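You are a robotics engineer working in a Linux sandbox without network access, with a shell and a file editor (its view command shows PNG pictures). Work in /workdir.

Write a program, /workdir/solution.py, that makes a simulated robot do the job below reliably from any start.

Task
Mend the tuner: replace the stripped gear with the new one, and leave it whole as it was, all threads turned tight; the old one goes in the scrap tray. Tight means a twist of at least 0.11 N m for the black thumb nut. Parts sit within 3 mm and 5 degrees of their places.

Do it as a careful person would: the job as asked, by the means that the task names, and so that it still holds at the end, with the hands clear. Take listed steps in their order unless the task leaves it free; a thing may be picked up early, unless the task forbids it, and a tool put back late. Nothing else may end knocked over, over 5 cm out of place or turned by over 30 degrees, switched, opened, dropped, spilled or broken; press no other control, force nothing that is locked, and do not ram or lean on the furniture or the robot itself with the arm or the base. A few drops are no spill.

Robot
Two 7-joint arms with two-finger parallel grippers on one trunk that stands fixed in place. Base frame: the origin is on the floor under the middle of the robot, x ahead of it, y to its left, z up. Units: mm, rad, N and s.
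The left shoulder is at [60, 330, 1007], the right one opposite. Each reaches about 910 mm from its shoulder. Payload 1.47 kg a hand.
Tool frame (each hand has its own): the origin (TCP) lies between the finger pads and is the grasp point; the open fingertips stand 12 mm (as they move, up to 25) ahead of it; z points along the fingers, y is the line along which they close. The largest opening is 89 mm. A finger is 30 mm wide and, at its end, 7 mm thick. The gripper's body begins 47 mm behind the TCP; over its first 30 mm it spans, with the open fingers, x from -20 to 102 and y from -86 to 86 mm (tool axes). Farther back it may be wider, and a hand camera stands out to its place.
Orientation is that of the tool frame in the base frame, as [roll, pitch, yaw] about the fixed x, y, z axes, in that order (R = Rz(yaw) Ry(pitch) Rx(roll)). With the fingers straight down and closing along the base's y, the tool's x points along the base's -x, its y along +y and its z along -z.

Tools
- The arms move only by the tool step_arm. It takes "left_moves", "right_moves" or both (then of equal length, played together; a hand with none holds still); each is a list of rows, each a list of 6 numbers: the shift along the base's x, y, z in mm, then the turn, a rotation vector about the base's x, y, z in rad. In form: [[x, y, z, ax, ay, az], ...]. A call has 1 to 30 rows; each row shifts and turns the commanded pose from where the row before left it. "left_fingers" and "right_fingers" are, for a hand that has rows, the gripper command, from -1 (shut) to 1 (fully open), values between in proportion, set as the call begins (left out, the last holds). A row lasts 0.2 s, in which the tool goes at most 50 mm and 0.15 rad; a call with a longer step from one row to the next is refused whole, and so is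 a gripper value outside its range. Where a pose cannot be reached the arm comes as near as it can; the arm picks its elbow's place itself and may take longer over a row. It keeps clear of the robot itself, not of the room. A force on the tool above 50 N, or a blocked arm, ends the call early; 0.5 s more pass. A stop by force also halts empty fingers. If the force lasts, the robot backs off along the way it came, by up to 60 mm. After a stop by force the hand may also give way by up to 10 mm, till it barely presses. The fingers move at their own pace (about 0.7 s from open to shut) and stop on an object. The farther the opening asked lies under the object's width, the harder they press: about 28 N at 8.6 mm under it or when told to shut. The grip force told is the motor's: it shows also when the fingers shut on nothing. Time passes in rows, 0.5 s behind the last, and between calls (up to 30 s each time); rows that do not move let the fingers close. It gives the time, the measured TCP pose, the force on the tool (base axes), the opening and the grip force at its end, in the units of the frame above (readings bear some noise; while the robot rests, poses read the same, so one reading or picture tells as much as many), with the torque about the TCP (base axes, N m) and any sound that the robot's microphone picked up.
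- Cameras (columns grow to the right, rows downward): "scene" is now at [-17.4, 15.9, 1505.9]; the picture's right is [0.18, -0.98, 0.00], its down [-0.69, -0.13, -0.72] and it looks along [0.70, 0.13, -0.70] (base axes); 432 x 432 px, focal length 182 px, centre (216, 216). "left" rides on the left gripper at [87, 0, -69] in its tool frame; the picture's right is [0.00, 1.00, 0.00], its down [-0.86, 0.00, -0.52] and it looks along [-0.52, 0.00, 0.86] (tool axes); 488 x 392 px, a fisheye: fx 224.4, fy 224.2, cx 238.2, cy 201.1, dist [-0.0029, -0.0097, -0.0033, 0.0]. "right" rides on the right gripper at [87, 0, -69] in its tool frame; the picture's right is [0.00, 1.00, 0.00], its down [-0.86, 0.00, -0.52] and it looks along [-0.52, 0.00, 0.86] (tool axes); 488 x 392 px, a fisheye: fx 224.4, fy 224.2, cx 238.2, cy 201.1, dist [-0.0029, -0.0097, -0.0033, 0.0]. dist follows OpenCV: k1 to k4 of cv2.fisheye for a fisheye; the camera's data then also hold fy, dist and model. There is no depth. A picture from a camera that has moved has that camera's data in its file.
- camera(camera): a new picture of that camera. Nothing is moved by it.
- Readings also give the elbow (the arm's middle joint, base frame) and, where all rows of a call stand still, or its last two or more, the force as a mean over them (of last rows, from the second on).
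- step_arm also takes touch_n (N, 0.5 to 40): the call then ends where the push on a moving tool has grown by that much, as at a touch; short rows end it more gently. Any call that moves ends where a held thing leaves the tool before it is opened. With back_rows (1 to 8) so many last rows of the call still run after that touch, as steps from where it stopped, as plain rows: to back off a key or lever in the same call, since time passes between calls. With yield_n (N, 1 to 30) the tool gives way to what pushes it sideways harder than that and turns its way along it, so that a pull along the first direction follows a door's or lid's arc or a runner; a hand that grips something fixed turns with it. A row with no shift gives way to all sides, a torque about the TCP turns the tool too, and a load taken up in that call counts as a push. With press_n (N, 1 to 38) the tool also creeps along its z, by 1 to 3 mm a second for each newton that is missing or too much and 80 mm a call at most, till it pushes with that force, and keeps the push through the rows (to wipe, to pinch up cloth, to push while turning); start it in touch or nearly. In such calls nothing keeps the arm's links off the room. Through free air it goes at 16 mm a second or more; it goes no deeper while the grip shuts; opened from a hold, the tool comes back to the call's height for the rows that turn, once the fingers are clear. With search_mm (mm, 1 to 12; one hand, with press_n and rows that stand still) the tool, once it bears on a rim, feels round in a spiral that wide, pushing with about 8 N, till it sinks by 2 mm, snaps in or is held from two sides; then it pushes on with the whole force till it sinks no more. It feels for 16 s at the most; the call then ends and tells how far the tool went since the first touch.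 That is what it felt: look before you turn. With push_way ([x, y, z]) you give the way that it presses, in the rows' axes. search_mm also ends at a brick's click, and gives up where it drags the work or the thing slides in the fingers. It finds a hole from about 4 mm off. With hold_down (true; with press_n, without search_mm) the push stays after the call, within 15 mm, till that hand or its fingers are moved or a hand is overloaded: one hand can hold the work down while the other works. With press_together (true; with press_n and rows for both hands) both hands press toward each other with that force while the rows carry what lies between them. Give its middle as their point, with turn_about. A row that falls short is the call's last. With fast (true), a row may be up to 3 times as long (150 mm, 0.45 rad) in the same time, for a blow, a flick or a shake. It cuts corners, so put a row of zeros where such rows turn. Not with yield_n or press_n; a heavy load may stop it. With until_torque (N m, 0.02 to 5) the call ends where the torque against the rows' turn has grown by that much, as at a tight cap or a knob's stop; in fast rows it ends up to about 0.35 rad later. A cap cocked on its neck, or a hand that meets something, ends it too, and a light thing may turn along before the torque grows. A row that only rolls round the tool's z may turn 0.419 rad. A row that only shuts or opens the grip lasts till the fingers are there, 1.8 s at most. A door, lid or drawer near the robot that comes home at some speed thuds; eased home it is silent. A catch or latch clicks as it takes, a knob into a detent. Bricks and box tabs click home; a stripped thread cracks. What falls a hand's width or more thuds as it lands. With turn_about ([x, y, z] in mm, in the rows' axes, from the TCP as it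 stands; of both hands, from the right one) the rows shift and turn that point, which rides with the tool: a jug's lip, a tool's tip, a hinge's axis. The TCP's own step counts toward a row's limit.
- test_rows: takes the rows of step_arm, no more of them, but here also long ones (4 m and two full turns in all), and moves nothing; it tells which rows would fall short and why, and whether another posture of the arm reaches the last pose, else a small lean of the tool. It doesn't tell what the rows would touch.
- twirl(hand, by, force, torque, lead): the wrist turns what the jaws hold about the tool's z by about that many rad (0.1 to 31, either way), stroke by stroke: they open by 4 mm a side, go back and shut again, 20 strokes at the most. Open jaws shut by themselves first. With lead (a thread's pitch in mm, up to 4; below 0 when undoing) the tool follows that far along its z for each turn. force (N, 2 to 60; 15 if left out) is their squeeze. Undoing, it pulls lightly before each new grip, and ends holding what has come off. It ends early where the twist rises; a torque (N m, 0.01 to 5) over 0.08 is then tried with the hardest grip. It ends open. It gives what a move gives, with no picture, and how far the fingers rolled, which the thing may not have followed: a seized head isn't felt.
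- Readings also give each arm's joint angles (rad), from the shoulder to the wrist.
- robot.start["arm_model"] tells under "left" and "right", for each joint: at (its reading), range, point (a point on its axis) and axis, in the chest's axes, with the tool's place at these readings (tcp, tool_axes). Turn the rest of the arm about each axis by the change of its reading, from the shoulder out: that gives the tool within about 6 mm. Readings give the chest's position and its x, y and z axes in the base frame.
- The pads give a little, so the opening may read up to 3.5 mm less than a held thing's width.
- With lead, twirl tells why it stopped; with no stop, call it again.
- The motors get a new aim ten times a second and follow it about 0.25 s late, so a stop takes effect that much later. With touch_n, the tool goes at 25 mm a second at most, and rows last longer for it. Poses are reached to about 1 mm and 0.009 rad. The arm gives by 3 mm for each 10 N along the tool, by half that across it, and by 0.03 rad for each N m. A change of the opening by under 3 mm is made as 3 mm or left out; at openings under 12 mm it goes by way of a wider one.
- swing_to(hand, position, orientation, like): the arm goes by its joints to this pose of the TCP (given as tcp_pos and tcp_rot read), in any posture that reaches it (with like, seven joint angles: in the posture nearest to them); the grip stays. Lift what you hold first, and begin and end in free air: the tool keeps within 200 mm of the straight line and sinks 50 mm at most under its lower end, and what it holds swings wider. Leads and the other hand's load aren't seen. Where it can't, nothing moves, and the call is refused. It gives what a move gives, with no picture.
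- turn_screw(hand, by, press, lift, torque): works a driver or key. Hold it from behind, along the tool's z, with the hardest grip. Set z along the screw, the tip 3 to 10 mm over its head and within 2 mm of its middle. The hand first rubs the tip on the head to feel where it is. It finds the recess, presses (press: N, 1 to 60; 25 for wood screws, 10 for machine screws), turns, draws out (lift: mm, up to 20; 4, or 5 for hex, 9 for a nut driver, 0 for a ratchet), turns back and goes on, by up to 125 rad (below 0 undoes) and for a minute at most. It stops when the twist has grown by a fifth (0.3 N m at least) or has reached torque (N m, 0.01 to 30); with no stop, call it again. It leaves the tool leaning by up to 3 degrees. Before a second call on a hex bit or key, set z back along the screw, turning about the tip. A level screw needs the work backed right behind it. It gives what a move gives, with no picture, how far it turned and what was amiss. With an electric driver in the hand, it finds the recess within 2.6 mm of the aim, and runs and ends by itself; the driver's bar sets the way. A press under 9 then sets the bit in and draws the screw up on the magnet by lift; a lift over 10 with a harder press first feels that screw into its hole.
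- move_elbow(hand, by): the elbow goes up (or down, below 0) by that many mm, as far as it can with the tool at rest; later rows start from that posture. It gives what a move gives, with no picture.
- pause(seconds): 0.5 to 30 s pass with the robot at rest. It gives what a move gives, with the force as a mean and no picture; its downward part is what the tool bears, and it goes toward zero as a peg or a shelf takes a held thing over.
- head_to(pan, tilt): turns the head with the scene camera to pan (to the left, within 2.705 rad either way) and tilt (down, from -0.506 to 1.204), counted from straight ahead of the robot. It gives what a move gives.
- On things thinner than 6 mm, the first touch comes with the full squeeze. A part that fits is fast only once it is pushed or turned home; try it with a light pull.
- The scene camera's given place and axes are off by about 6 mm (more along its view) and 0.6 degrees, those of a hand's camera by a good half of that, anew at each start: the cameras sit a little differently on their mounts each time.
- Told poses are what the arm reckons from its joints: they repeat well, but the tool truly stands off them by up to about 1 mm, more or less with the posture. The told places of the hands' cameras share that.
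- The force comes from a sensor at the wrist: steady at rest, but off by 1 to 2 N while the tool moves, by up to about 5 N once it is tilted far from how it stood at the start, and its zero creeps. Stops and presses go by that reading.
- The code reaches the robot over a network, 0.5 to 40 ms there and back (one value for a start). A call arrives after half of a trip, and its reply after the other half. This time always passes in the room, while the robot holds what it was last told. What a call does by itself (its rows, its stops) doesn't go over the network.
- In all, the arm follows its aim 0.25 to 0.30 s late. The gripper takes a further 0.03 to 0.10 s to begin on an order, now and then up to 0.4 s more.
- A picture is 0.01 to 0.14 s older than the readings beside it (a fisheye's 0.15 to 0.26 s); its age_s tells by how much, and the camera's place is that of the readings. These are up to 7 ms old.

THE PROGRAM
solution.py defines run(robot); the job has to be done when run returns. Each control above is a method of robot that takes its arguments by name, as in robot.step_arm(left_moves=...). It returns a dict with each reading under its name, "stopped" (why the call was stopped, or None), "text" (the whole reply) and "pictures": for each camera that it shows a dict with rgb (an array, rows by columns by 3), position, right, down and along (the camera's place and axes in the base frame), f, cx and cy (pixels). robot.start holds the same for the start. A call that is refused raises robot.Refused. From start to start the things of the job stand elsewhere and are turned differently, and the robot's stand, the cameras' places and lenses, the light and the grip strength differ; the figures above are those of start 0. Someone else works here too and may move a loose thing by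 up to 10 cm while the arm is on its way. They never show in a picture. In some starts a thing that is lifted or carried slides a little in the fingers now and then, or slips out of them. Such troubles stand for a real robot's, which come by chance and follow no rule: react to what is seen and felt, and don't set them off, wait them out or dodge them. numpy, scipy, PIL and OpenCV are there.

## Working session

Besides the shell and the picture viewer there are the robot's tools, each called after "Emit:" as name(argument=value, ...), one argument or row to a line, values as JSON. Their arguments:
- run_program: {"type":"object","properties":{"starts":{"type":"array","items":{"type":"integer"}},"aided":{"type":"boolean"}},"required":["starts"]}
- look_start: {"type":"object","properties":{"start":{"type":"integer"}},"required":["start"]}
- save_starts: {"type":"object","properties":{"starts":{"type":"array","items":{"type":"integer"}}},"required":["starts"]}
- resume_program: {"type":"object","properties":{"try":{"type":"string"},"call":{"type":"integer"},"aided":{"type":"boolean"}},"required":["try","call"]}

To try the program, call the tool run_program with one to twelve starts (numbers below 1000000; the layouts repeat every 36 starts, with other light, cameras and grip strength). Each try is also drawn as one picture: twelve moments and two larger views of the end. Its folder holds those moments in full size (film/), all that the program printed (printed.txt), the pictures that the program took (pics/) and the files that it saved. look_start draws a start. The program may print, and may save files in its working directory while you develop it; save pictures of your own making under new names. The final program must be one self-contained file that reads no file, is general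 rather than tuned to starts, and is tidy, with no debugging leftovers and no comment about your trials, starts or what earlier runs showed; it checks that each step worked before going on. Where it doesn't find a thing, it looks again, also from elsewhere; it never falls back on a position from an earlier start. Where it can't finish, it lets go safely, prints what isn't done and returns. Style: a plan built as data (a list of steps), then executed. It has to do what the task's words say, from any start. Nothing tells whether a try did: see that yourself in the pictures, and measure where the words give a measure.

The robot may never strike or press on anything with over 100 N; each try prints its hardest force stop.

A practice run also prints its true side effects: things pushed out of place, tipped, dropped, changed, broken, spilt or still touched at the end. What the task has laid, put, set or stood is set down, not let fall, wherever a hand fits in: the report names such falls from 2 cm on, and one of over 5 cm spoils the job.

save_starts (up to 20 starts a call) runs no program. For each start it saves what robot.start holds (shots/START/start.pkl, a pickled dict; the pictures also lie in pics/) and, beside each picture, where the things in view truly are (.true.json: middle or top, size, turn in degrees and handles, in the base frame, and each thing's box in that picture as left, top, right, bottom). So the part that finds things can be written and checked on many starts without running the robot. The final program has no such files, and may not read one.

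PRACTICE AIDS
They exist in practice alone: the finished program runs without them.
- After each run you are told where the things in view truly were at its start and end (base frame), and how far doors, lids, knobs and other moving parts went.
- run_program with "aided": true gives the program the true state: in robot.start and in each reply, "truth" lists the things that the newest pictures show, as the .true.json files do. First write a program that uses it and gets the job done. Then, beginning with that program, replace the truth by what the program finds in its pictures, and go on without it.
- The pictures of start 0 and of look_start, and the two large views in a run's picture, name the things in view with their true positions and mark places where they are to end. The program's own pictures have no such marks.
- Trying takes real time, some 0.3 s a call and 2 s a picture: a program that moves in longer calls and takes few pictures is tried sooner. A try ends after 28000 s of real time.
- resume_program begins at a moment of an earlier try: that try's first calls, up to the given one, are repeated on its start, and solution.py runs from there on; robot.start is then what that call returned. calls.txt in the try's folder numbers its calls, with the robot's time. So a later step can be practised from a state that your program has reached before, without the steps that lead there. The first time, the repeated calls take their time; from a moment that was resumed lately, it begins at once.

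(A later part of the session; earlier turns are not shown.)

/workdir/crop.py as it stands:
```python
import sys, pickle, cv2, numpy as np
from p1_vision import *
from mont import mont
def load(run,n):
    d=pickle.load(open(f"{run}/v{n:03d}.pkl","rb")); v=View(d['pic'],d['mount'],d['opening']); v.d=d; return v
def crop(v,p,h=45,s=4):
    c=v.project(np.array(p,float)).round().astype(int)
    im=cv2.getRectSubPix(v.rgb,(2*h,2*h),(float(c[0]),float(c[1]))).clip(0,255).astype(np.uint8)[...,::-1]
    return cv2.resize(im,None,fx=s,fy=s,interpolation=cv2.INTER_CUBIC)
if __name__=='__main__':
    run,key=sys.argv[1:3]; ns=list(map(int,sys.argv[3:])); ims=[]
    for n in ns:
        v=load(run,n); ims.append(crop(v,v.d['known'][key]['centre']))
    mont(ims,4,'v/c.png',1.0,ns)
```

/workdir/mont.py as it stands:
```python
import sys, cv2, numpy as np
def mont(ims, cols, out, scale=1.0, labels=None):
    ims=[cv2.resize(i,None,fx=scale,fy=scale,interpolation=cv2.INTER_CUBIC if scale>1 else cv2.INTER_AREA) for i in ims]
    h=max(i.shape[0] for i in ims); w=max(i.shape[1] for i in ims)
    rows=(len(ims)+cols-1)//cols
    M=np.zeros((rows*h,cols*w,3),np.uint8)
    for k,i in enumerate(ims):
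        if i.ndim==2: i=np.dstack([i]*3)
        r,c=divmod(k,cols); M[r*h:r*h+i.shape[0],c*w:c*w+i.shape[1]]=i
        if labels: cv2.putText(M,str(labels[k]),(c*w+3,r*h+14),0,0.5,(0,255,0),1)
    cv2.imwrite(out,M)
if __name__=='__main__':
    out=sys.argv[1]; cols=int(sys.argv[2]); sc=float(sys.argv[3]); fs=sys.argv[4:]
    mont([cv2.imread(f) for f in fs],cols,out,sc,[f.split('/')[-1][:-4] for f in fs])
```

```bash
cd /workdir && python dig.py runs/037_start47 "==== put the str" | head -60 | cut -c1-190
```

```text
 190.5 #104 ==== put the stripped gear in the scrap tray
 197.6 match_plate -> ([599.84 -78.09 860.6 ], -2.36, 0.37)
 210.5 STOP DROP left the tool ([689.2, -9.6, 953.5])
 210.5 TROUBLE DROPPED stripped gear @ scrap_old_gear/travel/go/_mv2/move/<genexpr>/_step2
 211.5 #117 ==== put the stripped gear in the scrap tray
 213.2 #119 v18 look_down_at tcp [634.4 55.8 970.7] yaw 2.7 open 88.9 q [ 0.2 0.2 -0.1] {old: ([641, -9, 865], -166, 180)}
 216.2 match_plate -> ([600.1 -77.37 860.6 ], -2.35, 0.34)
 224.4 feel_top -> 42.0
 228.4 find_part (v20, v21) stripped gear -> [640.75 -8.43 865.6 ] yaw 17.6 fit 0.59]
 228.4 choose_grip stripped gear [640.75 -8.43 865.6 ] yaw 17.6 fit 0.59] (v20, v21) -> (3.45, 0.00, -4.50, True)
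 234.8 fit_flat (v22) stripped gear -> [640.49 -8.61 865.6 ] yaw 18.7 fit 0.58]
 237.1 #132 STOP the force on the tool ([645.2, -7.5, 891.9], [-0.2, 1.0, 0.7], [-0.08, 0.01, 0.0])
 237.1 TROUBLE the fingers met something beside the stripped gear @ take_old_gear/pick_up/take/close_on
 239.8 #134 ==== put the stripped gear in the scrap tray
 244.9 match_plate -> ([599.95 -77.34 860.6 ], -2.35, 0.34)
 252.9 feel_top -> 42.9
 256.1 find_part (v25, v26) stripped gear -> [640.86 -8.78 865.6 ] yaw 18.4 fit 0.59]
 256.1 find_part (v25, v26) stripped gear -> [632.38 -34.54 918.55] yaw 32.9 tilt -0.33 fit 0.28]
 256.1 find_part (v26, v25) stripped gear -> [604.32 -35.45 865.6 ] yaw 44.2 fit 0.20]
 256.1 choose_grip stripped gear [640.86 -8.78 865.6 ] yaw 18.4 fit 0.59] (v25, v26) -> (4.09, 0.00, -4.50, False)
 268.1 fit_flat (v27) stripped gear -> [640.89 -9.57 865.6 ] yaw 54.6 fit 0.47]
 278.7 STOP DROP left the tool ([679.7, 3.9, 952.7])
 278.7 TROUBLE DROPPED stripped gear @ scrap_old_gear/travel/go/_mv2/move/<genexpr>/_step2
 279.7 #155 ==== put the stripped gear in the scrap tray
 282.0 #157 v28 look_down_at tcp [635. 56.3 970.8] yaw 2.7 open 88.9 q [ 0.2 0.3 -0.1] {old: ([639, -20, 867], 172, 162)}
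 285.0 match_plate -> ([599.74 -77.44 860.6 ], -2.35, 0.34)
 293.0 feel_top -> 43.1
 296.4 find_part (v30, v31) stripped gear -> [638.06 -18.59 865.6 ] yaw 78.9 fit 0.42]
 296.4 find_part (v30, v31) stripped gear -> [675.57 46.69 866.24] yaw 117.6 tilt 1.29 fit 0.43]
 303.8 find_part (v32, v33) stripped gear -> [639.1 -18.74 868.27] yaw 82.2 fit 0.53]
 303.8 find_part (v32, v33) stripped gear -> [640.84 -85.37 897.1 ] yaw -37.5 tilt 1.26 fit 0.30]
 303.8 find_part (v32, v33) stripped gear -> [644.04 -40.08 907.88] yaw -81.7 tilt -0.61 fit 0.31]
 303.8 find_part (v33, v32) stripped gear -> [642.22 -84.78 901.06] yaw -42.0 tilt 1.33 fit 0.33]
 303.8 choose_grip stripped gear [639.1 -18.74 868.27] yaw 82.2 fit 0.53] (v32, v33) -> (3.95, 0.00, -9.00, False)
 319.5 fit_flat (v34) stripped gear -> [639.31 -18.97 868.27] yaw 85.6 fit 0.38]
 332.5 STOP DROP left the tool ([717.8, 11.4, 955.5])
 332.5 TROUBLE DROPPED stripped gear @ scrap_old_gear/travel/go/_mv2/move/<genexpr>/_step2
 333.5 #180 ==== put the stripped gear in the scrap tray
 335.0 #182 v35 look_down_at tcp [635.1 56.1 970.4] yaw 2.7 open 88.9 q [ 0.2 0.3 -0.1] {old: ([679, 36, 869], 57, 180)}
 338.1 match_plate -> ([599.88 -77.39 860.6 ], -2.35, 0.34)
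 346.0 feel_top -> 43.3
 350.0 find_part (v37, v38) stripped gear -> [678.3 36.32 870.3 ] yaw 49.0 fit 0.52]
 356.9 find_part (v39, v40) stripped gear -> [678.32 36.09 869.13] yaw 58.2 fit 0.50]
 363.3 find_part (v41, v42) stripped gear -> [610.8 -28.25 865.6 ] yaw 57.1 fit 0.19]
 363.3 find_part (v41, v42) stripped gear -> [643.54 -84.6 885.64] yaw -34.9 tilt 1.29 fit 0.30]
 363.3 find_part (v41, v42) stripped gear -> [653.62 -66.87 858.07] yaw 1.8 fit 0.15]
 363.3 find_part (v42, v41) stripped gear -> [641.22 -85.74 898.18] yaw -41.1 tilt 1.31 fit 0.32]
 380.7 find_part (v44, v45) stripped gear -> [625.96 -31.05 905.57] yaw 64.9 tilt -1.34 fit 0.24]
 380.7 find_part (v44, v45) stripped gear -> [584.64 -36.32 881.81] yaw 41.0 fit 0.18]
 380.7 find_part (v44, v45) stripped gear -> [601.34 -74.77 865.6 ] yaw 32.9 fit 0.21]
 380.7 find_part (v45, v44) stripped gear -> [611.53 -28.99 865.6 ] yaw 41.0 fit 0.23]
 405.1 find_part (v49, v48) stripped gear -> [ 793.56 -162.89 875.94] yaw 216.5 tilt -1.25 fit 0.49]
 412.0 find_part (v50, v51) stripped gear -> [554.19 -99.21 874.15] yaw 222.3 tilt 1.12 fit 0.40]
 412.0 find_part (v50, v51) stripped gear -> [558.98 -52.39 873.69] yaw 56.1 fit 0.25]
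 412.0 find_part (v50, v51) stripped gear -> [ 561.68 -128.35 923.06] yaw 190.6 tilt 0.89 fit 0.30]
 412.0 find_part (v51, v50) stripped gear -> [555.11 -46.93 873.99] yaw 133.4 tilt 0.87 fit 0.55]
 412.0 find_part (v51, v50) stripped gear -> [553.3 -99.38 874.18] yaw 224.0 tilt 1.14 fit 0.36]
 431.0 #221 STOP the force on the tool ([541.8, -10.5, 897.0], [-1.5, 1.6, 0.2], [-0.02, -0.02, 0.07])
 431.0 TROUBLE the fingers met something beside the stripped gear @ take_old_gear/pick_up/draw_out/close_on
 443.7 #227 ==== put the stripped gear in the scrap trayTraceback (most recent call last):
  File "/workdir/dig.py", line 19, in <module>
    if __name__=='__main__': digest(*sys.argv[1:])
                             ~~~~~~^^^^^^^^^^^^^^^
  File "/workdir/dig.py", line 18, in digest
    print(l[:220])
    ~~~~~^^^^^^^^^
BrokenPipeError: [Errno 32] Broken pipe
```

```bash
cd /workdir && python dig.py runs/037_start42 "==== put the str" | head -48 | cut -c1-190
```

```text
 194.2 #110 ==== put the stripped gear in the scrap tray
 199.5 match_plate -> ([494.69 -43.15 860.4 ], -2.34, 0.35)
 208.7 STOP DROP left the tool ([497.9, -40.1, 950.3])
 208.7 TROUBLE DROPPED stripped gear @ take_old_gear/take_from_stud/take/rise/_mv2/move/<genexpr>/_step2
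 209.7 #122 ==== put the stripped gear in the scrap tray
 212.0 #124 v21 look_down_at tcp [ 293.1 -184.8 969.9] yaw -2.5 open 88.9 q [0.0 0.4 0.3] {old: ([495, -42, 905], -134, 0)}
 214.1 match_plate -> ([494.85 -42.35 860.4 ], -2.33, 0.34)
 219.7 #128 STOP the force on the tool ([498.2, -39.2, 935.1], [0.0, -0.4, 0.9], [0.03, 0.02, -0.01])
 221.1 feel_top -> 50.0
 230.0 STOP DROP left the tool ([497.8, -38.9, 951.0])
 230.0 TROUBLE DROPPED stripped gear @ take_old_gear/take_from_stud/take/rise/_mv2/move/<genexpr>/_step2
 230.9 #137 ==== put the stripped gear in the scrap tray
 233.3 #139 v23 look_down_at tcp [ 292.7 -184.8 970.5] yaw -2.5 open 88.9 q [0.0 0.4 0.3] {old: ([496, -43, 905], -134, 0)}
 235.3 match_plate -> ([494.81 -42.99 860.4 ], -2.33, 0.34)
 240.8 #143 STOP the force on the tool ([497.8, -39.8, 935.2], [0.1, -0.1, 0.1], [0.04, 0.04, 0.0])
 242.1 feel_top -> 50.1
 253.6 STOP DROP left the tool ([377.7, -131.8, 950.1])
 253.6 TROUBLE DROPPED stripped gear @ scrap_old_gear/travel/go/_mv2/move/<genexpr>/_step2
 254.5 #153 ==== put the stripped gear in the scrap tray
 256.1 #155 v25 look_down_at tcp [ 292.9 -184.6 970.2] yaw -2.5 open 88.9 q [0.0 0.4 0.2] {old: ([404, -112, 869], -145, 0)}
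 258.1 match_plate -> ([495.1 -43.16 860.4 ], -2.34, 0.33)
 266.3 feel_top -> 43.3
 271.3 find_part (v27, v28) stripped gear -> [ 404.18 -111.59 868.57] yaw 33.5 fit 0.58]
 271.3 choose_grip stripped gear [ 404.18 -111.59 868.57] yaw 33.5 fit 0.58] (v27, v28) -> (-0.99, 0.00, -4.50, True)
 278.0 fit_flat (v29) stripped gear -> [ 403.94 -111.68 868.57] yaw 35.1 fit 0.50]
 279.8 #168 STOP the force on the tool ([401.6, -108.1, 905.4], [-0.5, -0.8, 1.7], [0.02, -0.02, 0.0])
 279.8 TROUBLE the fingers met something beside the stripped gear @ take_old_gear/pick_up/take/close_on
 282.5 #170 ==== put the stripped gear in the scrap tray
 286.1 #172 v30 look_down_at tcp [ 292.8 -185.2 970. ] yaw -2.5 open 88.9 q [-0.2 0.6 0.4] {old: ([403, -112, 869], -145, 0), tray: ([373, -135, 864], 86, None)}
 288.1 match_plate -> ([495.09 -43.47 860.4 ], -2.34, 0.33)
 296.1 feel_top -> 43.1
 300.7 find_part (v32, v33) stripped gear -> [ 403.39 -111.95 868.06] yaw 34.9 fit 0.56]
 300.7 choose_grip stripped gear [ 403.39 -111.95 868.06] yaw 34.9 fit 0.56] (v32, v33) -> (-3.48, 0.00, 9.00, False)
 310.6 fit_flat (v34) stripped gear -> [ 402.67 -111.56 868.06] yaw 34.5 fit 0.62]
 312.3 #185 STOP the force on the tool ([395.0, -109.5, 905.8], [0.2, -0.1, -0.1], [0.05, -0.03, 0.01])
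 312.3 TROUBLE the fingers met something beside the stripped gear @ take_old_gear/pick_up/take/close_on
 314.8 #187 ==== put the stripped gear in the scrap tray
 319.2 match_plate -> ([494.66 -43.49 860.4 ], -2.34, 0.32)
 327.2 feel_top -> 43.0
 331.8 find_part (v37, v38) stripped gear -> [ 403.61 -111.9 868.72] yaw 34.9 fit 0.56]
 331.8 choose_grip stripped gear [ 403.61 -111.9 868.72] yaw 34.9 fit 0.56] (v37, v38) -> (-2.53, 0.00, -4.50, True)
 340.8 fit_flat (v39) stripped gear -> [ 403.2 -111.91 868.72] yaw 35.1 fit 0.49]
 342.6 #202 STOP the force on the tool ([407.1, -108.6, 905.7], [-0.1, -0.1, 0.3], [-0.01, -0.01, 0.0])
 342.6 TROUBLE the fingers met something beside the stripped gear @ take_old_gear/pick_up/take/close_on
 345.1 #204 ==== put the stripped gear in the scrap tray
 346.9 #206 v40 look_down_at tcp [ 292.5 -184.7 970.3] yaw -2.5 open 88.9 q [-0.5 0.7 0.6] {old: ([404, -112, 869], -145, 0)}
 348.9 match_plate -> ([494.72 -43.63 860.4 ], -2.34, 0.32)
 356.9 feel_top -> 42.8
```

```bash
cd /workdir && grep -n "find_tray ->" runs/037_start42/log.txt | head -8 | cut -c1-150; grep -m3 "tray:" runs/037_start42/log.txt | cut -c100-400; cat > full.py <<'EOF'
import sys
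from crop import *
ims=[];lab=[]
for a in sys.argv[1:]:
    run,ns=a.split(":")
    for n in ns.split(","):
        v=load("runs/"+run,int(n)); ims.append(v.rgb.clip(0,255).astype(np.uint8)[...,::-1]); lab.append(run[-2:]+":"+n)
mont(ims,3,'v/c.png',1.0,lab)
EOF
python dig.py runs/037_start44 "==== take the thumb" | head -30 | cut -c1-190
```

```text
5:   3.5 find_tray -> ([ 376.91 -132.49  862.63], 1.51)
22:  26.3 find_tray -> ([ 375.83 -131.59  860.66], 1.50)
84: 197.4 find_tray -> ([ 373.34 -134.49  860.4 ], 1.50)
92: 212.0 find_tray -> ([ 373.15 -134.27  860.4 ], 1.50)
102: 233.3 find_tray -> ([ 373.68 -134.31  860.4 ], 1.50)
112: 256.1 find_tray -> ([ 373.39 -134.36  860.4 ], 1.50)
136: 286.1 find_tray -> ([ 372.5 -134.7  860.4], 1.50)
160: 317.2 find_tray -> ([ 372.34 -134.97  860.4 ], 1.50)
 {new: ([622, -17, 865], 145, 0), nut: ([495, -42, 914], -135, 0), old: ([495, -42, 905], -135, 0), tray: ([373, -134, 864], 86, None), tuner: ([471, -30, 893], -135, 0)}
0.48]  {old: ([403, -112, 869], -145, 0), tray: ([373, -135, 864], 86, None)}
0.75]  {tray: ([373, -134, 864], 86, None)}
 69.3 #39 ==== take the thumb nut off and lay it aside
 82.3 match_plate -> ([636.34 -43.18 860.5 ], -2.36, 0.36)
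   twists from 0.13 .03 .03 .02 .02
 90.7 break_nut_loose -> None
 170.0 lift F [-0.3 0.3 -0.1] [ 0.1 -0.0] [636.3 -43. 944.2] True
 179.3 #97 STOP the force on the tool ([671.0, -120.9, 885.6], [-0.3, -0.2, 0.3], [0.0, -0.06, -0.01])
 190.0 #102 v14 look_down_at tcp [599.4 -96.3 950.4] yaw -4.0 open 88.3 q [ 0.2 0.1 -0.0] {nut: ([672, -121, 864], -6, 0), old: ([637, -43, 905], -135, 0), tuner: ([612, -31, 893], -135, 0)}
 191.4 find_part (v14, v15) thumb nut -> [ 671.52 -121.09 864.5 ] yaw -0.9 fit 0.87]
 191.4 #104 ==== put the stripped gear in the scrap tray
 196.5 match_plate -> ([636.26 -44.49 860.5 ], -2.36, 0.35)
 206.0 STOP DROP left the tool ([640.2, -41.1, 950.9])
 206.0 TROUBLE DROPPED stripped gear @ take_old_gear/take_from_stud/take/rise/_mv2/move/<genexpr>/_step2
 206.9 #116 ==== put the stripped gear in the scrap tray
 209.3 #118 v18 look_down_at tcp [ 429.6 -216.4 970. ] yaw -2.8 open 88.3 q [0.0 0.2 0.0] {old: ([636, -43, 905], -135, 0)}
 211.3 match_plate -> ([636.44 -43.86 860.5 ], -2.35, 0.36)
 217.1 #122 STOP the force on the tool ([639.6, -40.3, 935.3], [-0.4, -0.3, 1.1], [0.02, -0.05, -0.02])
 218.4 feel_top -> 50.1
 227.5 #130 v20 scrap_old_gear tcp [ 524.9 -187.7 950.6] yaw -2.8 open 27.5 q [ 0.1 0.1 -0.0] HELD [-2.8 -0.5 21.6 ] tilt 0 twist -0.0 {old: ([522, -188, 929], -163, 0)}
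 234.9 #134 STOP the force on the tool ([525.9, -186.7, 890.0], [0.2, 0.0, 0.6], [-0.02, 0.0, -0.01])
 242.2 #138 v21 look_down_at tcp [ 578.4 -135.9 950.8] yaw -4.9 open 88.3 q [ 0.3 0.0 -0.0] {old: ([522, -187, 869], -163, 0)}
 243.8 find_part (v21, v22) stripped gear -> [ 522.73 -187.23 868.27] yaw 15.6 fit 0.68]
 243.8 #140 ==== seat the new gear
 250.4 match_plate -> ([636.66 -44.25 860.5 ], -2.36, 0.34)
 254.7 find_part (v24, v25) new gear -> [720.05 -92.56 865.5 ] yaw 54.3 fit 0.63]
 254.7 choose_grip new gear [720.05 -92.56 865.5 ] yaw 54.3 fit 0.63] (v24, v25) -> (-2.51, 0.10, -9.00, False)
 261.3 fit_flat (v26) new gear -> [720.24 -92.25 865.5 ] yaw 54.0 fit 0.75]
 274.8 #156 STOP the force on the tool ([576.3, -105.5, 887.8], [0.0, -0.1, 0.9], [-0.01, 0.02, -0.01])
 279.3 #160 v27 look_down_at tcp [493.4 -99.9 950.7] yaw -2.7 open 88.3 q [ 0.2 0.2 -0.0] {new: ([569, -110, 865], -126, 0)}
 280.7 find_part (v27, v28) new gear -> [ 569.09 -110.97 865.5 ] yaw 52.7 fit 0.63]
 280.7 choose_grip new gear [ 569.09 -110.97 865.5 ] yaw 52.7 fit 0.63] (v27, v28) -> (-2.22, 0.00, -4.50, True)
```

```bash
cd /workdir && python full.py 037_start42:27,29,34 037_start47:37,38,39
```

```text
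(no output)
```

View /workdir/v/c.png

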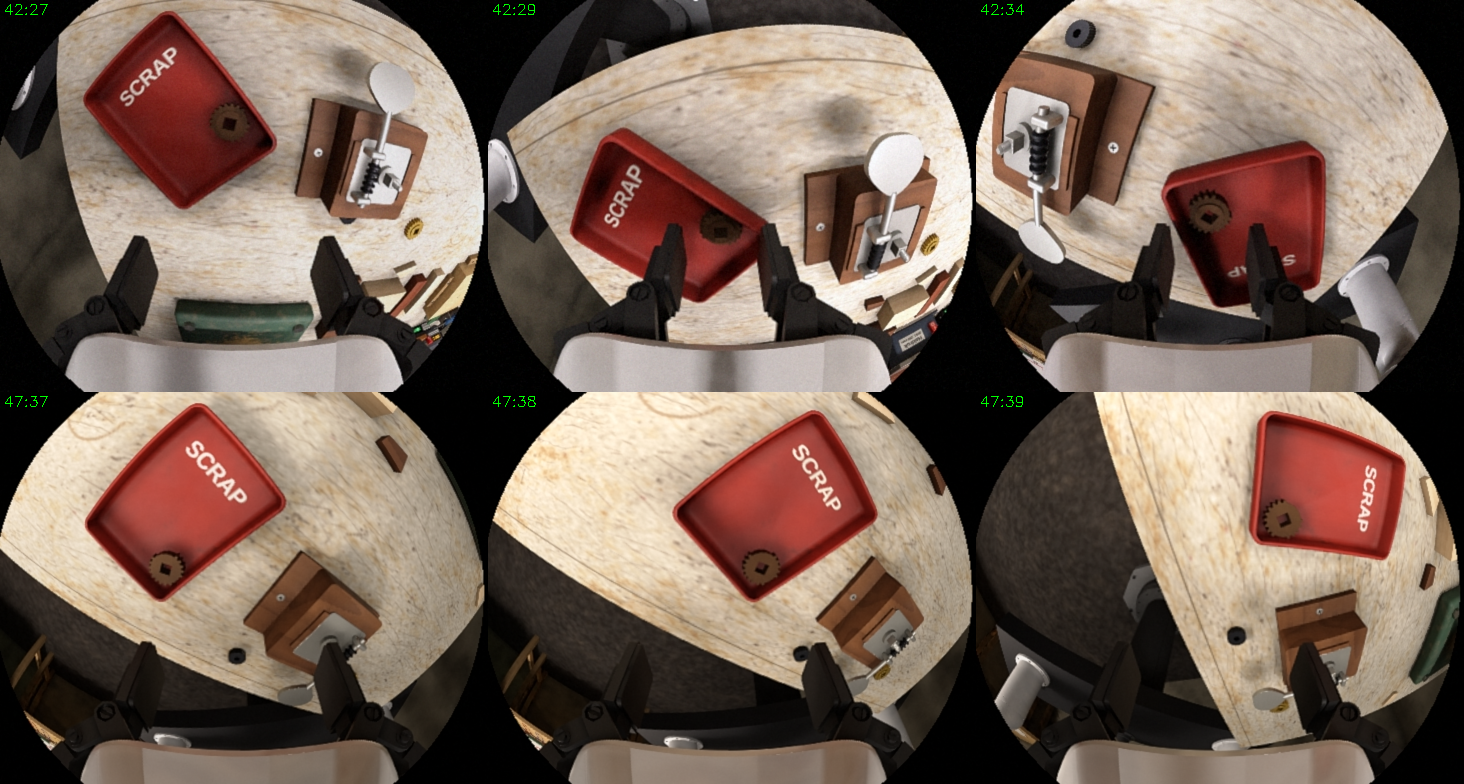

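```bash
cd /workdir && python dig.py runs/037_start44 "==== screw" 2>/dev/null | grep -v "match_plate\|feel_top\|fit_flat" | head -34 | cut -c1-190; echo; python dig.py runs/037_start43 "==== screw" 2>/dev/null | grep -v "match_plate\|fit_flat" | head -60 | cut -c1-190
```

```text
 316.3 #182 ==== screw the thumb nut on tight
 321.3 find_part (v34, v35) thumb nut -> [ 671.55 -121.19 864.5 ] yaw -0.6 fit 0.88]
 321.3 choose_grip thumb nut [ 671.55 -121.19 864.5 ] yaw -0.6 fit 0.88] (v34, v35) -> (-2.52, 0.00, 0.00, True)
 330.8 #192 v37 take tcp [ 671.9 -121.3 885.7] yaw -2.5 open 17.6 q [ 0.2 0.1 -0.1] HELD [ 0.1 -0.1 21.7 ] tilt 0 twist -42.5 {nut: ([672, -121, 864], -7, 0)}
 330.8 seen_in_hand v37 21.20 -> ([ 0.38 0.48 21.2 ], 0.00)
 335.6 STOP DROP left the tool ([672.4, -121.2, 950.7])
 335.6 TROUBLE DROPPED thumb nut @ start_nut/fetch/pick_up/take/rise/_mv2/move/<genexpr>/_step2
 336.6 #196 ==== screw the thumb nut on tight
 340.0 #198 v38 look_down_at tcp [600.4 -98.1 951. ] yaw -4.0 open 88.8 q [ 0.4 -0.0 0.0] {nut: ([665, -111, 869], 34, 90)}
 341.4 find_part (v38, v39) thumb nut -> [ 665.04 -111.2 868.3 ] yaw 123.4 tilt 1.53 fit 0.88]
 341.4 choose_grip thumb nut [ 665.04 -111.2 868.3 ] yaw 123.4 tilt 1.53 fit 0.88] (v38, v39) -> (-0.99, 0.00, 0.00, False)
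 369.8 #210 STOP the force on the tool ([553.1, -101.2, 888.6], [-0.4, -0.1, 1.1], [0.05, -0.02, 0.07])
 376.9 #214 v40 look_down_at tcp [547.9 -35.6 949.8] yaw -5.1 open 88.8 q [ 0.3 0.2 -0.0] {nut: ([552, -107, 864], -161, 0)}
 378.5 find_part (v40, v41) thumb nut -> [ 551.72 -106.56 864.5 ] yaw -0.9 fit 0.87]
 378.5 choose_grip thumb nut [ 551.72 -106.56 864.5 ] yaw -0.9 fit 0.87] (v40, v41) -> (-2.21, 0.00, 0.00, True)
 390.5 #222 v43 take tcp [ 551.6 -106.8 886.3] yaw -2.2 open 18.1 q [-0.1 0.5 -0.2] HELD [ 0.8 -0.2 22.3 ] tilt 0 twist -33.9 {nut: ([552, -106, 864], -161, 0)}
 390.5 seen_in_hand v43 21.80 -> ([ 0.42 0.57 21.8 ], 0.00)
 396.4 STOP DROP left the tool ([622.1, -54.5, 949.4])
 396.4 TROUBLE DROPPED thumb nut @ start_nut/lower_onto_stud/travel/go/_mv2/move/<genexpr>/_step2
 397.3 #227 ==== screw the thumb nut on tight
 398.9 #229 v44 look_down_at tcp [546.6 -46.4 951.1] yaw -2.6 open 88.3 q [ 0.0 0.5 -0.2] {nut: ([551, -139, 869], 62, 90)}
 400.5 find_part (v44, v45) thumb nut -> [623.18 -56.66 898.33] yaw 225.6 tilt 1.31 fit 0.40]
 400.5 find_part (v45, v44) thumb nut -> [625.57 -57.94 904.32] yaw 222.5 tilt 1.49 fit 0.37]
 409.2 find_part (v46, v47) thumb nut -> [ 551.28 -139.31 868.3 ] yaw 152.4 tilt -1.57 fit 0.80]
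 409.2 choose_grip thumb nut [ 551.28 -139.31 868.3 ] yaw 152.4 tilt -1.57 fit 0.80] (v46, v47) -> (-3.62, 0.00, 9.00, False)
 418.2 #238 STOP the force on the tool ([543.4, -134.3, 889.1], [0.0, -0.1, 0.4], [-0.01, -0.01, -0.01])
 418.2 TROUBLE the fingers met something beside the thumb nut @ start_nut/fetch/pick_up/take/close_on
 421.1 #240 ==== screw the thumb nut on tight
 424.4 #242 v48 look_down_at tcp [542.2 -63.5 950.5] yaw -5.1 open 88.8 q [ 0.3 0.1 -0.0] {old: ([523, -187, 869], -163, 0)}
 425.9 find_part (v48, v49) thumb nut -> [ 551. -138.74 867.89] yaw 152.5 tilt 1.56 fit 0.80]
 425.9 choose_grip thumb nut [ 551. -138.74 867.89] yaw 152.5 tilt 1.56 fit 0.80] (v48, v49) -> (-3.62, 0.00, 9.00, False)
 434.6 #247 STOP the force on the tool ([543.6, -133.9, 889.0], [0.0, -0.3, 0.4], [0.03, -0.02, -0.01])
 434.6 TROUBLE the fingers met something beside the thumb nut @ start_nut/fetch/pick_up/take/close_on
 437.5 #249 ==== screw the thumb nut on tight

 267.9 #152 ==== screw the thumb nut on tight
 270.6 find_part (v29, v30) thumb nut -> [608.51 112.36 864.4 ] yaw -0.7 fit 0.88]
 270.6 choose_grip thumb nut [608.51 112.36 864.4 ] yaw -0.7 fit 0.88] (v29, v30) -> (3.76, 0.00, 0.00, True)
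 278.5 #162 v32 take tcp [608.7 112.8 885.9] yaw 3.7 open 17.6 q [ 0.3 0.0 -0.0] HELD [-0.4 -0.5 21.9 ] tilt 0 twist -40.4 {nut: ([608, 113, 864], -5, 0)}
 278.5 seen_in_hand v32 21.50 -> ([ 0.2 -0.36 21.5 ], -0.00)
 282.9 STOP DROP left the tool ([608.9, 112.9, 944.3])
 282.9 TROUBLE DROPPED thumb nut @ start_nut/fetch/pick_up/take/rise/_mv2/move/<genexpr>/_step2
 284.9 #167 ==== screw the thumb nut on tight
 286.7 #169 v33 look_down_at tcp [611.6 36.8 950.3] yaw 4.1 open 88.8 q [ 0.4 0.0 -0.0] {nut: ([611, 105, 869], 21, 90)}
 288.2 find_part (v33, v34) thumb nut -> [610.88 105.04 868.68] yaw 290.3 tilt 1.56 fit 0.85]
 288.2 choose_grip thumb nut [610.88 105.04 868.68] yaw 290.3 tilt 1.56 fit 0.85] (v33, v34) -> (5.07, 0.00, -9.00, False)
 310.0 #180 STOP the force on the tool ([537.0, -32.2, 888.5], [-3.0, 1.6, 0.0], [-0.14, -0.34, -0.28])
 318.8 find_part (v35, v36) thumb nut -> [539.29 -30.53 864.4 ] yaw -3.5 fit 0.91]
 318.8 choose_grip thumb nut [539.29 -30.53 864.4 ] yaw -3.5 fit 0.91] (v35, v36) -> (4.02, 0.00, 0.00, True)
 327.2 #192 v38 take tcp [538.8 -30.6 886.4] yaw 4.0 open 17.6 q [ 0.5 0.1 -0.0] HELD [-0.1 0.4 22.4 ] tilt 180 twist 17.7 {nut: ([539, -31, 864], -22, 180)}
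 327.2 seen_in_hand v38 22.00 -> ([ 0.18 -0.23 22. ], 0.00)
 331.4 STOP DROP left the tool ([539.1, -30.5, 924.3])
 331.4 TROUBLE DROPPED thumb nut @ start_nut/fetch/pick_up/take/rise/_mv2/move/<genexpr>/_step2
 333.6 #197 ==== screw the thumb nut on tight
 336.0 #199 v39 look_down_at tcp [ 509.6 -100.9 949.9] yaw 4.8 open 88.8 q [ 0.7 0.0 -0.0] {nut: ([536, -27, 864], -33, 180)}
 337.5 find_part (v39, v40) thumb nut -> [536.67 -27.1 864.4 ] yaw -0.8 fit 0.91]
 337.5 choose_grip thumb nut [536.67 -27.1 864.4 ] yaw -0.8 fit 0.91] (v39, v40) -> (4.07, 0.00, 0.00, True)
 346.0 #207 v42 take tcp [536.7 -26.8 885.9] yaw 4.0 open 18.0 q [ 0.5 0.1 -0.0] HELD [-0.5 -0.4 21.9 ] tilt 180 twist 3.8
 346.0 seen_in_hand v42 21.50 -> ([-0.05 0.02 21.5 ], -0.00)
 349.5 STOP DROP left the tool ([536.6, -26.4, 918.3])
 349.5 TROUBLE DROPPED thumb nut @ start_nut/fetch/pick_up/take/rise/_mv2/move/<genexpr>/_step2
 352.0 #212 ==== screw the thumb nut on tight
 354.3 #214 v43 look_down_at tcp [507.3 -97.1 950.2] yaw 4.8 open 88.8 q [ 0.7 0.0 -0.0] {nut: ([537, -28, 864], -30, 180)}
 355.9 find_part (v43, v44) thumb nut -> [537.01 -27.35 864.4 ] yaw 0.7 fit 0.91]
 355.9 choose_grip thumb nut [537.01 -27.35 864.4 ] yaw 0.7 fit 0.91] (v43, v44) -> (3.78, 0.00, 0.00, True)
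 364.9 #222 v46 take tcp [537.1 -27.5 885.5] yaw 3.7 open 18.0 q [ 0.4 0.1 -0.1] HELD [-0.3 0.4 21.5 ] tilt 180 twist 23.0
 364.9 seen_in_hand v46 21.10 -> ([ 0.02 -0.29 21.1 ], -0.00)
 368.5 #225 v47 lower_onto_stud tcp [636. 28. 950.6] yaw 3.9 open 18.0 q [ 0.4 0.1 -0.0] HELD [ 0. -0.0 21.6 ] tilt 179 twist 22.8 {nut: ([636, 28, 929], -22, 179)}
 368.5 seen_in_hand v47 21.10 -> ([ 0.63 -0.26 21.1 ], -0.00)
 372.4 #227 STOP the force on the tool ([635.6, 28.8, 940.4], [1.1, 0.0, -0.6], [0.05, 0.03, 0.02])
 372.4 lower_onto_stud 52.0 2 -> 54.9
 381.5 #232 v48 measure_tuner tcp [579.8 -30.5 951.5] yaw 3.9 open 30.0 q [ 0.5 0.1 -0.0] {new: ([636, 28, 905], -134, 0), nut: ([636, 29, 914], -169, 180)}
 386.1 #234 STOP the force on the tool ([639.0, 30.6, 943.0], [0.0, -0.2, 0.4], [0.07, 0.04, 0.01])
 387.2 feel_top -> 57.9
 394.2 lift F [ 0.2 -0.3 -0.4] [-0.2 0.0] [635.3 28.1 940. ] True
 403.0 #245 STOP the force on the tool ([531.5, -19.8, 886.0], [0.3, -0.5, 0.2], [0.07, 0.03, 0.02])
 410.0 find_part (v49, v50) thumb nut -> [532.41 -18.99 864.4 ] yaw -1.6 fit 0.91]
 433.8 #261 STOP the force on the tool ([544.8, -5.9, 889.1], [1.0, -1.1, -0.2], [0.13, 0.18, -0.06])
 439.6 #265 v52 look_down_at tcp [581.3 -76.7 950.4] yaw 4.8 open 88.8 q [ 0.7 -0.1 0.0] {nut: ([532, -19, 869], 136, 90)}
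 440.9 find_part (v52, v53) thumb nut -> [532.45 -18.25 868.88] yaw 226.4 tilt 1.55 fit 0.85]
 463.8 #276 STOP the force on the tool ([538.3, -13.8, 886.6], [0.5, -0.4, 0.1], [0.08, 0.05, 0.02])
 466.7 nut_is_on_thread -> False
 466.7 TROUBLE the nut's thread did not catch @ start_nut
 467.6 #279 ==== screw the thumb nut on tight
 470.2 #281 v54 look_down_at tcp [582.5 -78.7 950. ] yaw 4.8 open 88.8 q [ 0.7 -0.1 0.1] {nut: ([534, -18, 864], 90, 0)}
 471.7 find_part (v54, v55) thumb nut -> [534.12 -17.44 864.4 ] yaw 2.2 fit 0.88]
 471.7 choose_grip thumb nut [534.12 -17.44 864.4 ] yaw 2.2 fit 0.88] (v54, v55) -> (3.81, 0.00, 0.00, True)
 480.5 #289 v57 take tcp [534.1 -17.9 886.1] yaw 3.8 open 17.6 q [ 0.6 -0.0 0.0] HELD [-0.1 -0.1 22.1 ] tilt 0 twist -39.2 {nut: ([534, -18, 864], 89, 0)}
 480.5 seen_in_hand v57 21.70 -> ([ 0.26 -0.21 21.69], -0.00)
 484.1 #292 v58 lower_onto_stud tcp [636.3 28.1 951.3] yaw 3.9 open 17.6 q [ 0.5 -0.0 0.0] HELD [-0.2 -0.2 22.3 ] tilt 0 twist -38.9 {nut: ([636, 28, 929], 96, 0)}
 484.1 seen_in_hand v58 21.69 -> ([ 0.11 -0.32 21.69], 0.00)
 488.2 #294 STOP the force on the tool ([636.5, 28.2, 940.8], [0.4, -0.2, 0.0], [0.03, -0.04, 0.03])
 488.2 lower_onto_stud 52.0 2 -> 54.7
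 497.1 #299 v59 measure_tuner tcp [577.9 -28.9 951.4] yaw 3.9 open 29.6 q [ 0.6 -0.0 0.0] {new: ([636, 28, 905], -135, 0), nut: ([636, 28, 918], -47, 0)}
 500.7 #301 STOP the force on the tool ([638.8, 30.8, 947.5], [0.2, -0.5, 0.0], [0.09, 0.04, 0.01])
```

```bash
cd /workdir && python full.py 037_start44:46,47,48 && python dig.py runs/037_start44 "==== screw" 2>/dev/null | grep "choose\|STOP\|{" | tail -n +14 | head -20 | cut -c1-160
```

```text
 424.4 #242 v48 look_down_at tcp [542.2 -63.5 950.5] yaw -5.1 open 88.8 q [ 0.3 0.1 -0.0] {old: ([523, -187, 869], -163, 0)}
 425.9 choose_grip thumb nut [ 551. -138.74 867.89] yaw 152.5 tilt 1.56 fit 0.80] (v48, v49) -> (-3.62, 0.00, 9.00, False)
 434.6 #247 STOP the force on the tool ([543.6, -133.9, 889.0], [0.0, -0.3, 0.4], [0.03, -0.02, -0.01])
 440.9 #251 v50 look_down_at tcp [542.4 -63.3 950.3] yaw -5.1 open 88.8 q [ 0.3 0.1 -0.0] {old: ([523, -186, 869], -163, 0)}
 442.3 choose_grip thumb nut [ 551.14 -138.94 868.41] yaw 151.1 tilt 1.56 fit 0.78] (v50, v51) -> (-3.65, 0.00, 9.00, False)
 451.1 #256 STOP the force on the tool ([543.9, -133.7, 888.9], [0.3, 0.0, 0.3], [-0.01, 0.04, -0.01])
 457.4 #260 v52 look_down_at tcp [542. -63.2 950.2] yaw -5.1 open 88.8 q [ 0.3 0.1 -0.0] {old: ([524, -186, 869], -163, 0), tray: ([521, -186, 864], 56, None)}
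 458.8 choose_grip thumb nut [ 550.85 -139.08 868.62] yaw 331.7 tilt -1.57 fit 0.77] (v52, v53) -> (-3.64, 0.00, 9.00, False)
 467.6 #265 STOP the force on the tool ([543.7, -134.7, 888.9], [-0.2, -0.2, 0.7], [-0.02, -0.05, -0.01])
 473.9 #269 v54 look_down_at tcp [540.7 -62.6 950.1] yaw -5.1 open 88.8 q [ 0.3 0.1 -0.0] {tray: ([522, -186, 864], 56, None)}
 475.4 choose_grip thumb nut [ 551.15 -139.12 868.48] yaw 332.3 tilt -1.57 fit 0.76] (v54, v55) -> (-3.63, 0.00, 9.00, False)
 484.2 #274 STOP the force on the tool ([543.7, -134.2, 889.0], [-0.1, -0.1, 1.0], [0.0, -0.02, -0.01])
 491.9 choose_grip thumb nut [ 551.04 -138.91 868.31] yaw 332.7 tilt 1.57 fit 0.77] (v56, v57) -> (-3.62, 0.00, 9.00, False)
 500.7 #283 STOP the force on the tool ([543.2, -134.8, 888.9], [-0.2, -0.1, 0.8], [0.0, -0.02, -0.01])
 508.4 choose_grip thumb nut [ 551.04 -138.96 868.79] yaw 332.4 tilt -1.57 fit 0.77] (v58, v59) -> (-3.62, 0.00, 9.00, False)
 517.2 #292 STOP the force on the tool ([543.7, -134.3, 888.8], [-0.2, -0.1, 1.4], [0.01, -0.01, -0.01])
 524.9 choose_grip thumb nut [ 551.06 -138.99 868.73] yaw 332.1 tilt -1.57 fit 0.76] (v60, v61) -> (-3.63, 0.00, 9.00, False)
 533.6 #301 STOP the force on the tool ([543.1, -135.5, 888.9], [0.1, -0.5, 1.0], [0.0, 0.02, -0.01])
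 541.3 choose_grip thumb nut [ 551.26 -138.95 868.51] yaw 152.1 tilt 1.57 fit 0.76] (v62, v63) -> (-3.63, 0.00, 9.00, False)
 550.1 #310 STOP the force on the tool ([544.2, -134.2, 889.0], [0.2, -0.3, 0.4], [0.04, 0.01, 0.0])
```

View /workdir/v/c.png

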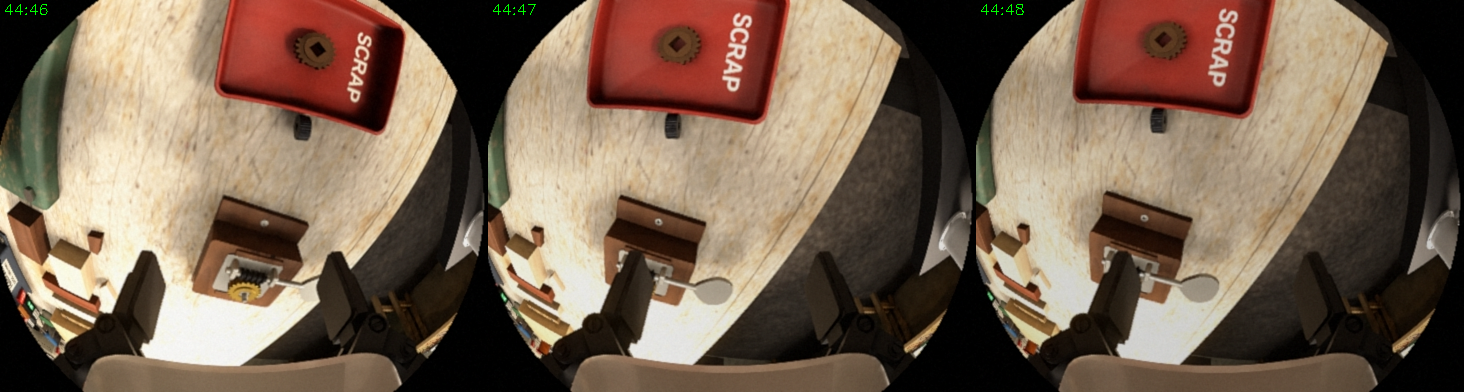

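```bash
cd /workdir && ls runs/037_start42 | grep -v "^v[0-9]" | head -30; cat runs/037_start42/printed.txt | tail -5; cat x4.py; sed -n 1,3p runs/037_start42/calls.txt; sed -n 150,156p runs/037_start42/calls.txt | cut -c1-150
```

```text
calls.txt
film
film.png
log.txt
pics
printed.txt
solution.py
state039.pk
state097.pk
state110.pk
state122.pk
state137.pk
state153.pk
state170.pk
state187.pk
state204.pk
state221.pk
state238.pk
state255.pk
state272.pk
state289.pk
put the stripped gear in the scrap tray: the fingers met something beside the stripped gear
put the stripped gear in the scrap tray: the fingers met something beside the stripped gear
put the stripped gear in the scrap tray: the fingers met something beside the stripped gear
Not done: put the stripped gear in the scrap tray; seat the new gear; screw the thumb nut on tight; take the hands away
t=528 real=486

def run(robot):
    r = _Robot(robot); import glob
    job = _restore(r, sorted(glob.glob("/workdir/runs/030_start18/state*.pk"))[1])
    job.last_seen[NUT] = np.array([605.6, 108.2, 864.0]); job.last_seen[NEW_GEAR] = np.array([570., -45, 865])
    def put_under(part, a, b, lean=LOW_LEAN):
        def f(j):
            h = j.hand
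            j.fetch(part); spot = j.button + 50 * heading(2.1); j.set_down(spot, h.yaw, 0.0)
            pose, _ = j.find(part); j.close_on(part, pose, 2.1, LOW_LEAN, -12.0)
            h.go(h.aim + level(j.button + posed(j.worm_yaw).apply([a, b, 0]) - pose.middle, 1.5), 2.1, LOW_LEAN, stride=6); j.release(); j.straighten_arm()
            j.last_seen[part] = j.stud + 90 * heading(j.worm_yaw)
        return f
    get = lambda part: Step("fetch " + part.name, (Job.straighten_arm, lambda j: j.fetch(part), Job.lay_on_bench), 4)
    for step in [get(NUT), Step("SAB", (put_under(NEW_GEAR, 0, 2),), 2), get(NEW_GEAR), Step("SAB", (put_under(NUT, -8, 8),), 2), get(NUT), Step("SAB", (put_under(NUT, 22, -5),), 2), get(NUT)]:
        if not carry_out(job, step): print("failed", step.what); break
1 1.8 s step_arm
2 3.5 s step_arm
3 3.6 s camera
150 251.1 s step_arm
151 252.4 s step_arm
152 253.6 s step_arm
153 254.5 s step_arm
154 256.1 s step_arm
155 256.1 s camera
156 258.1 s step_arm
```

```bash
cd /workdir && grep -n "drag" p2_job.py | head; diff <(cat p1_vision.py p2_job.py) main.py && echo same
```

```text
same
```

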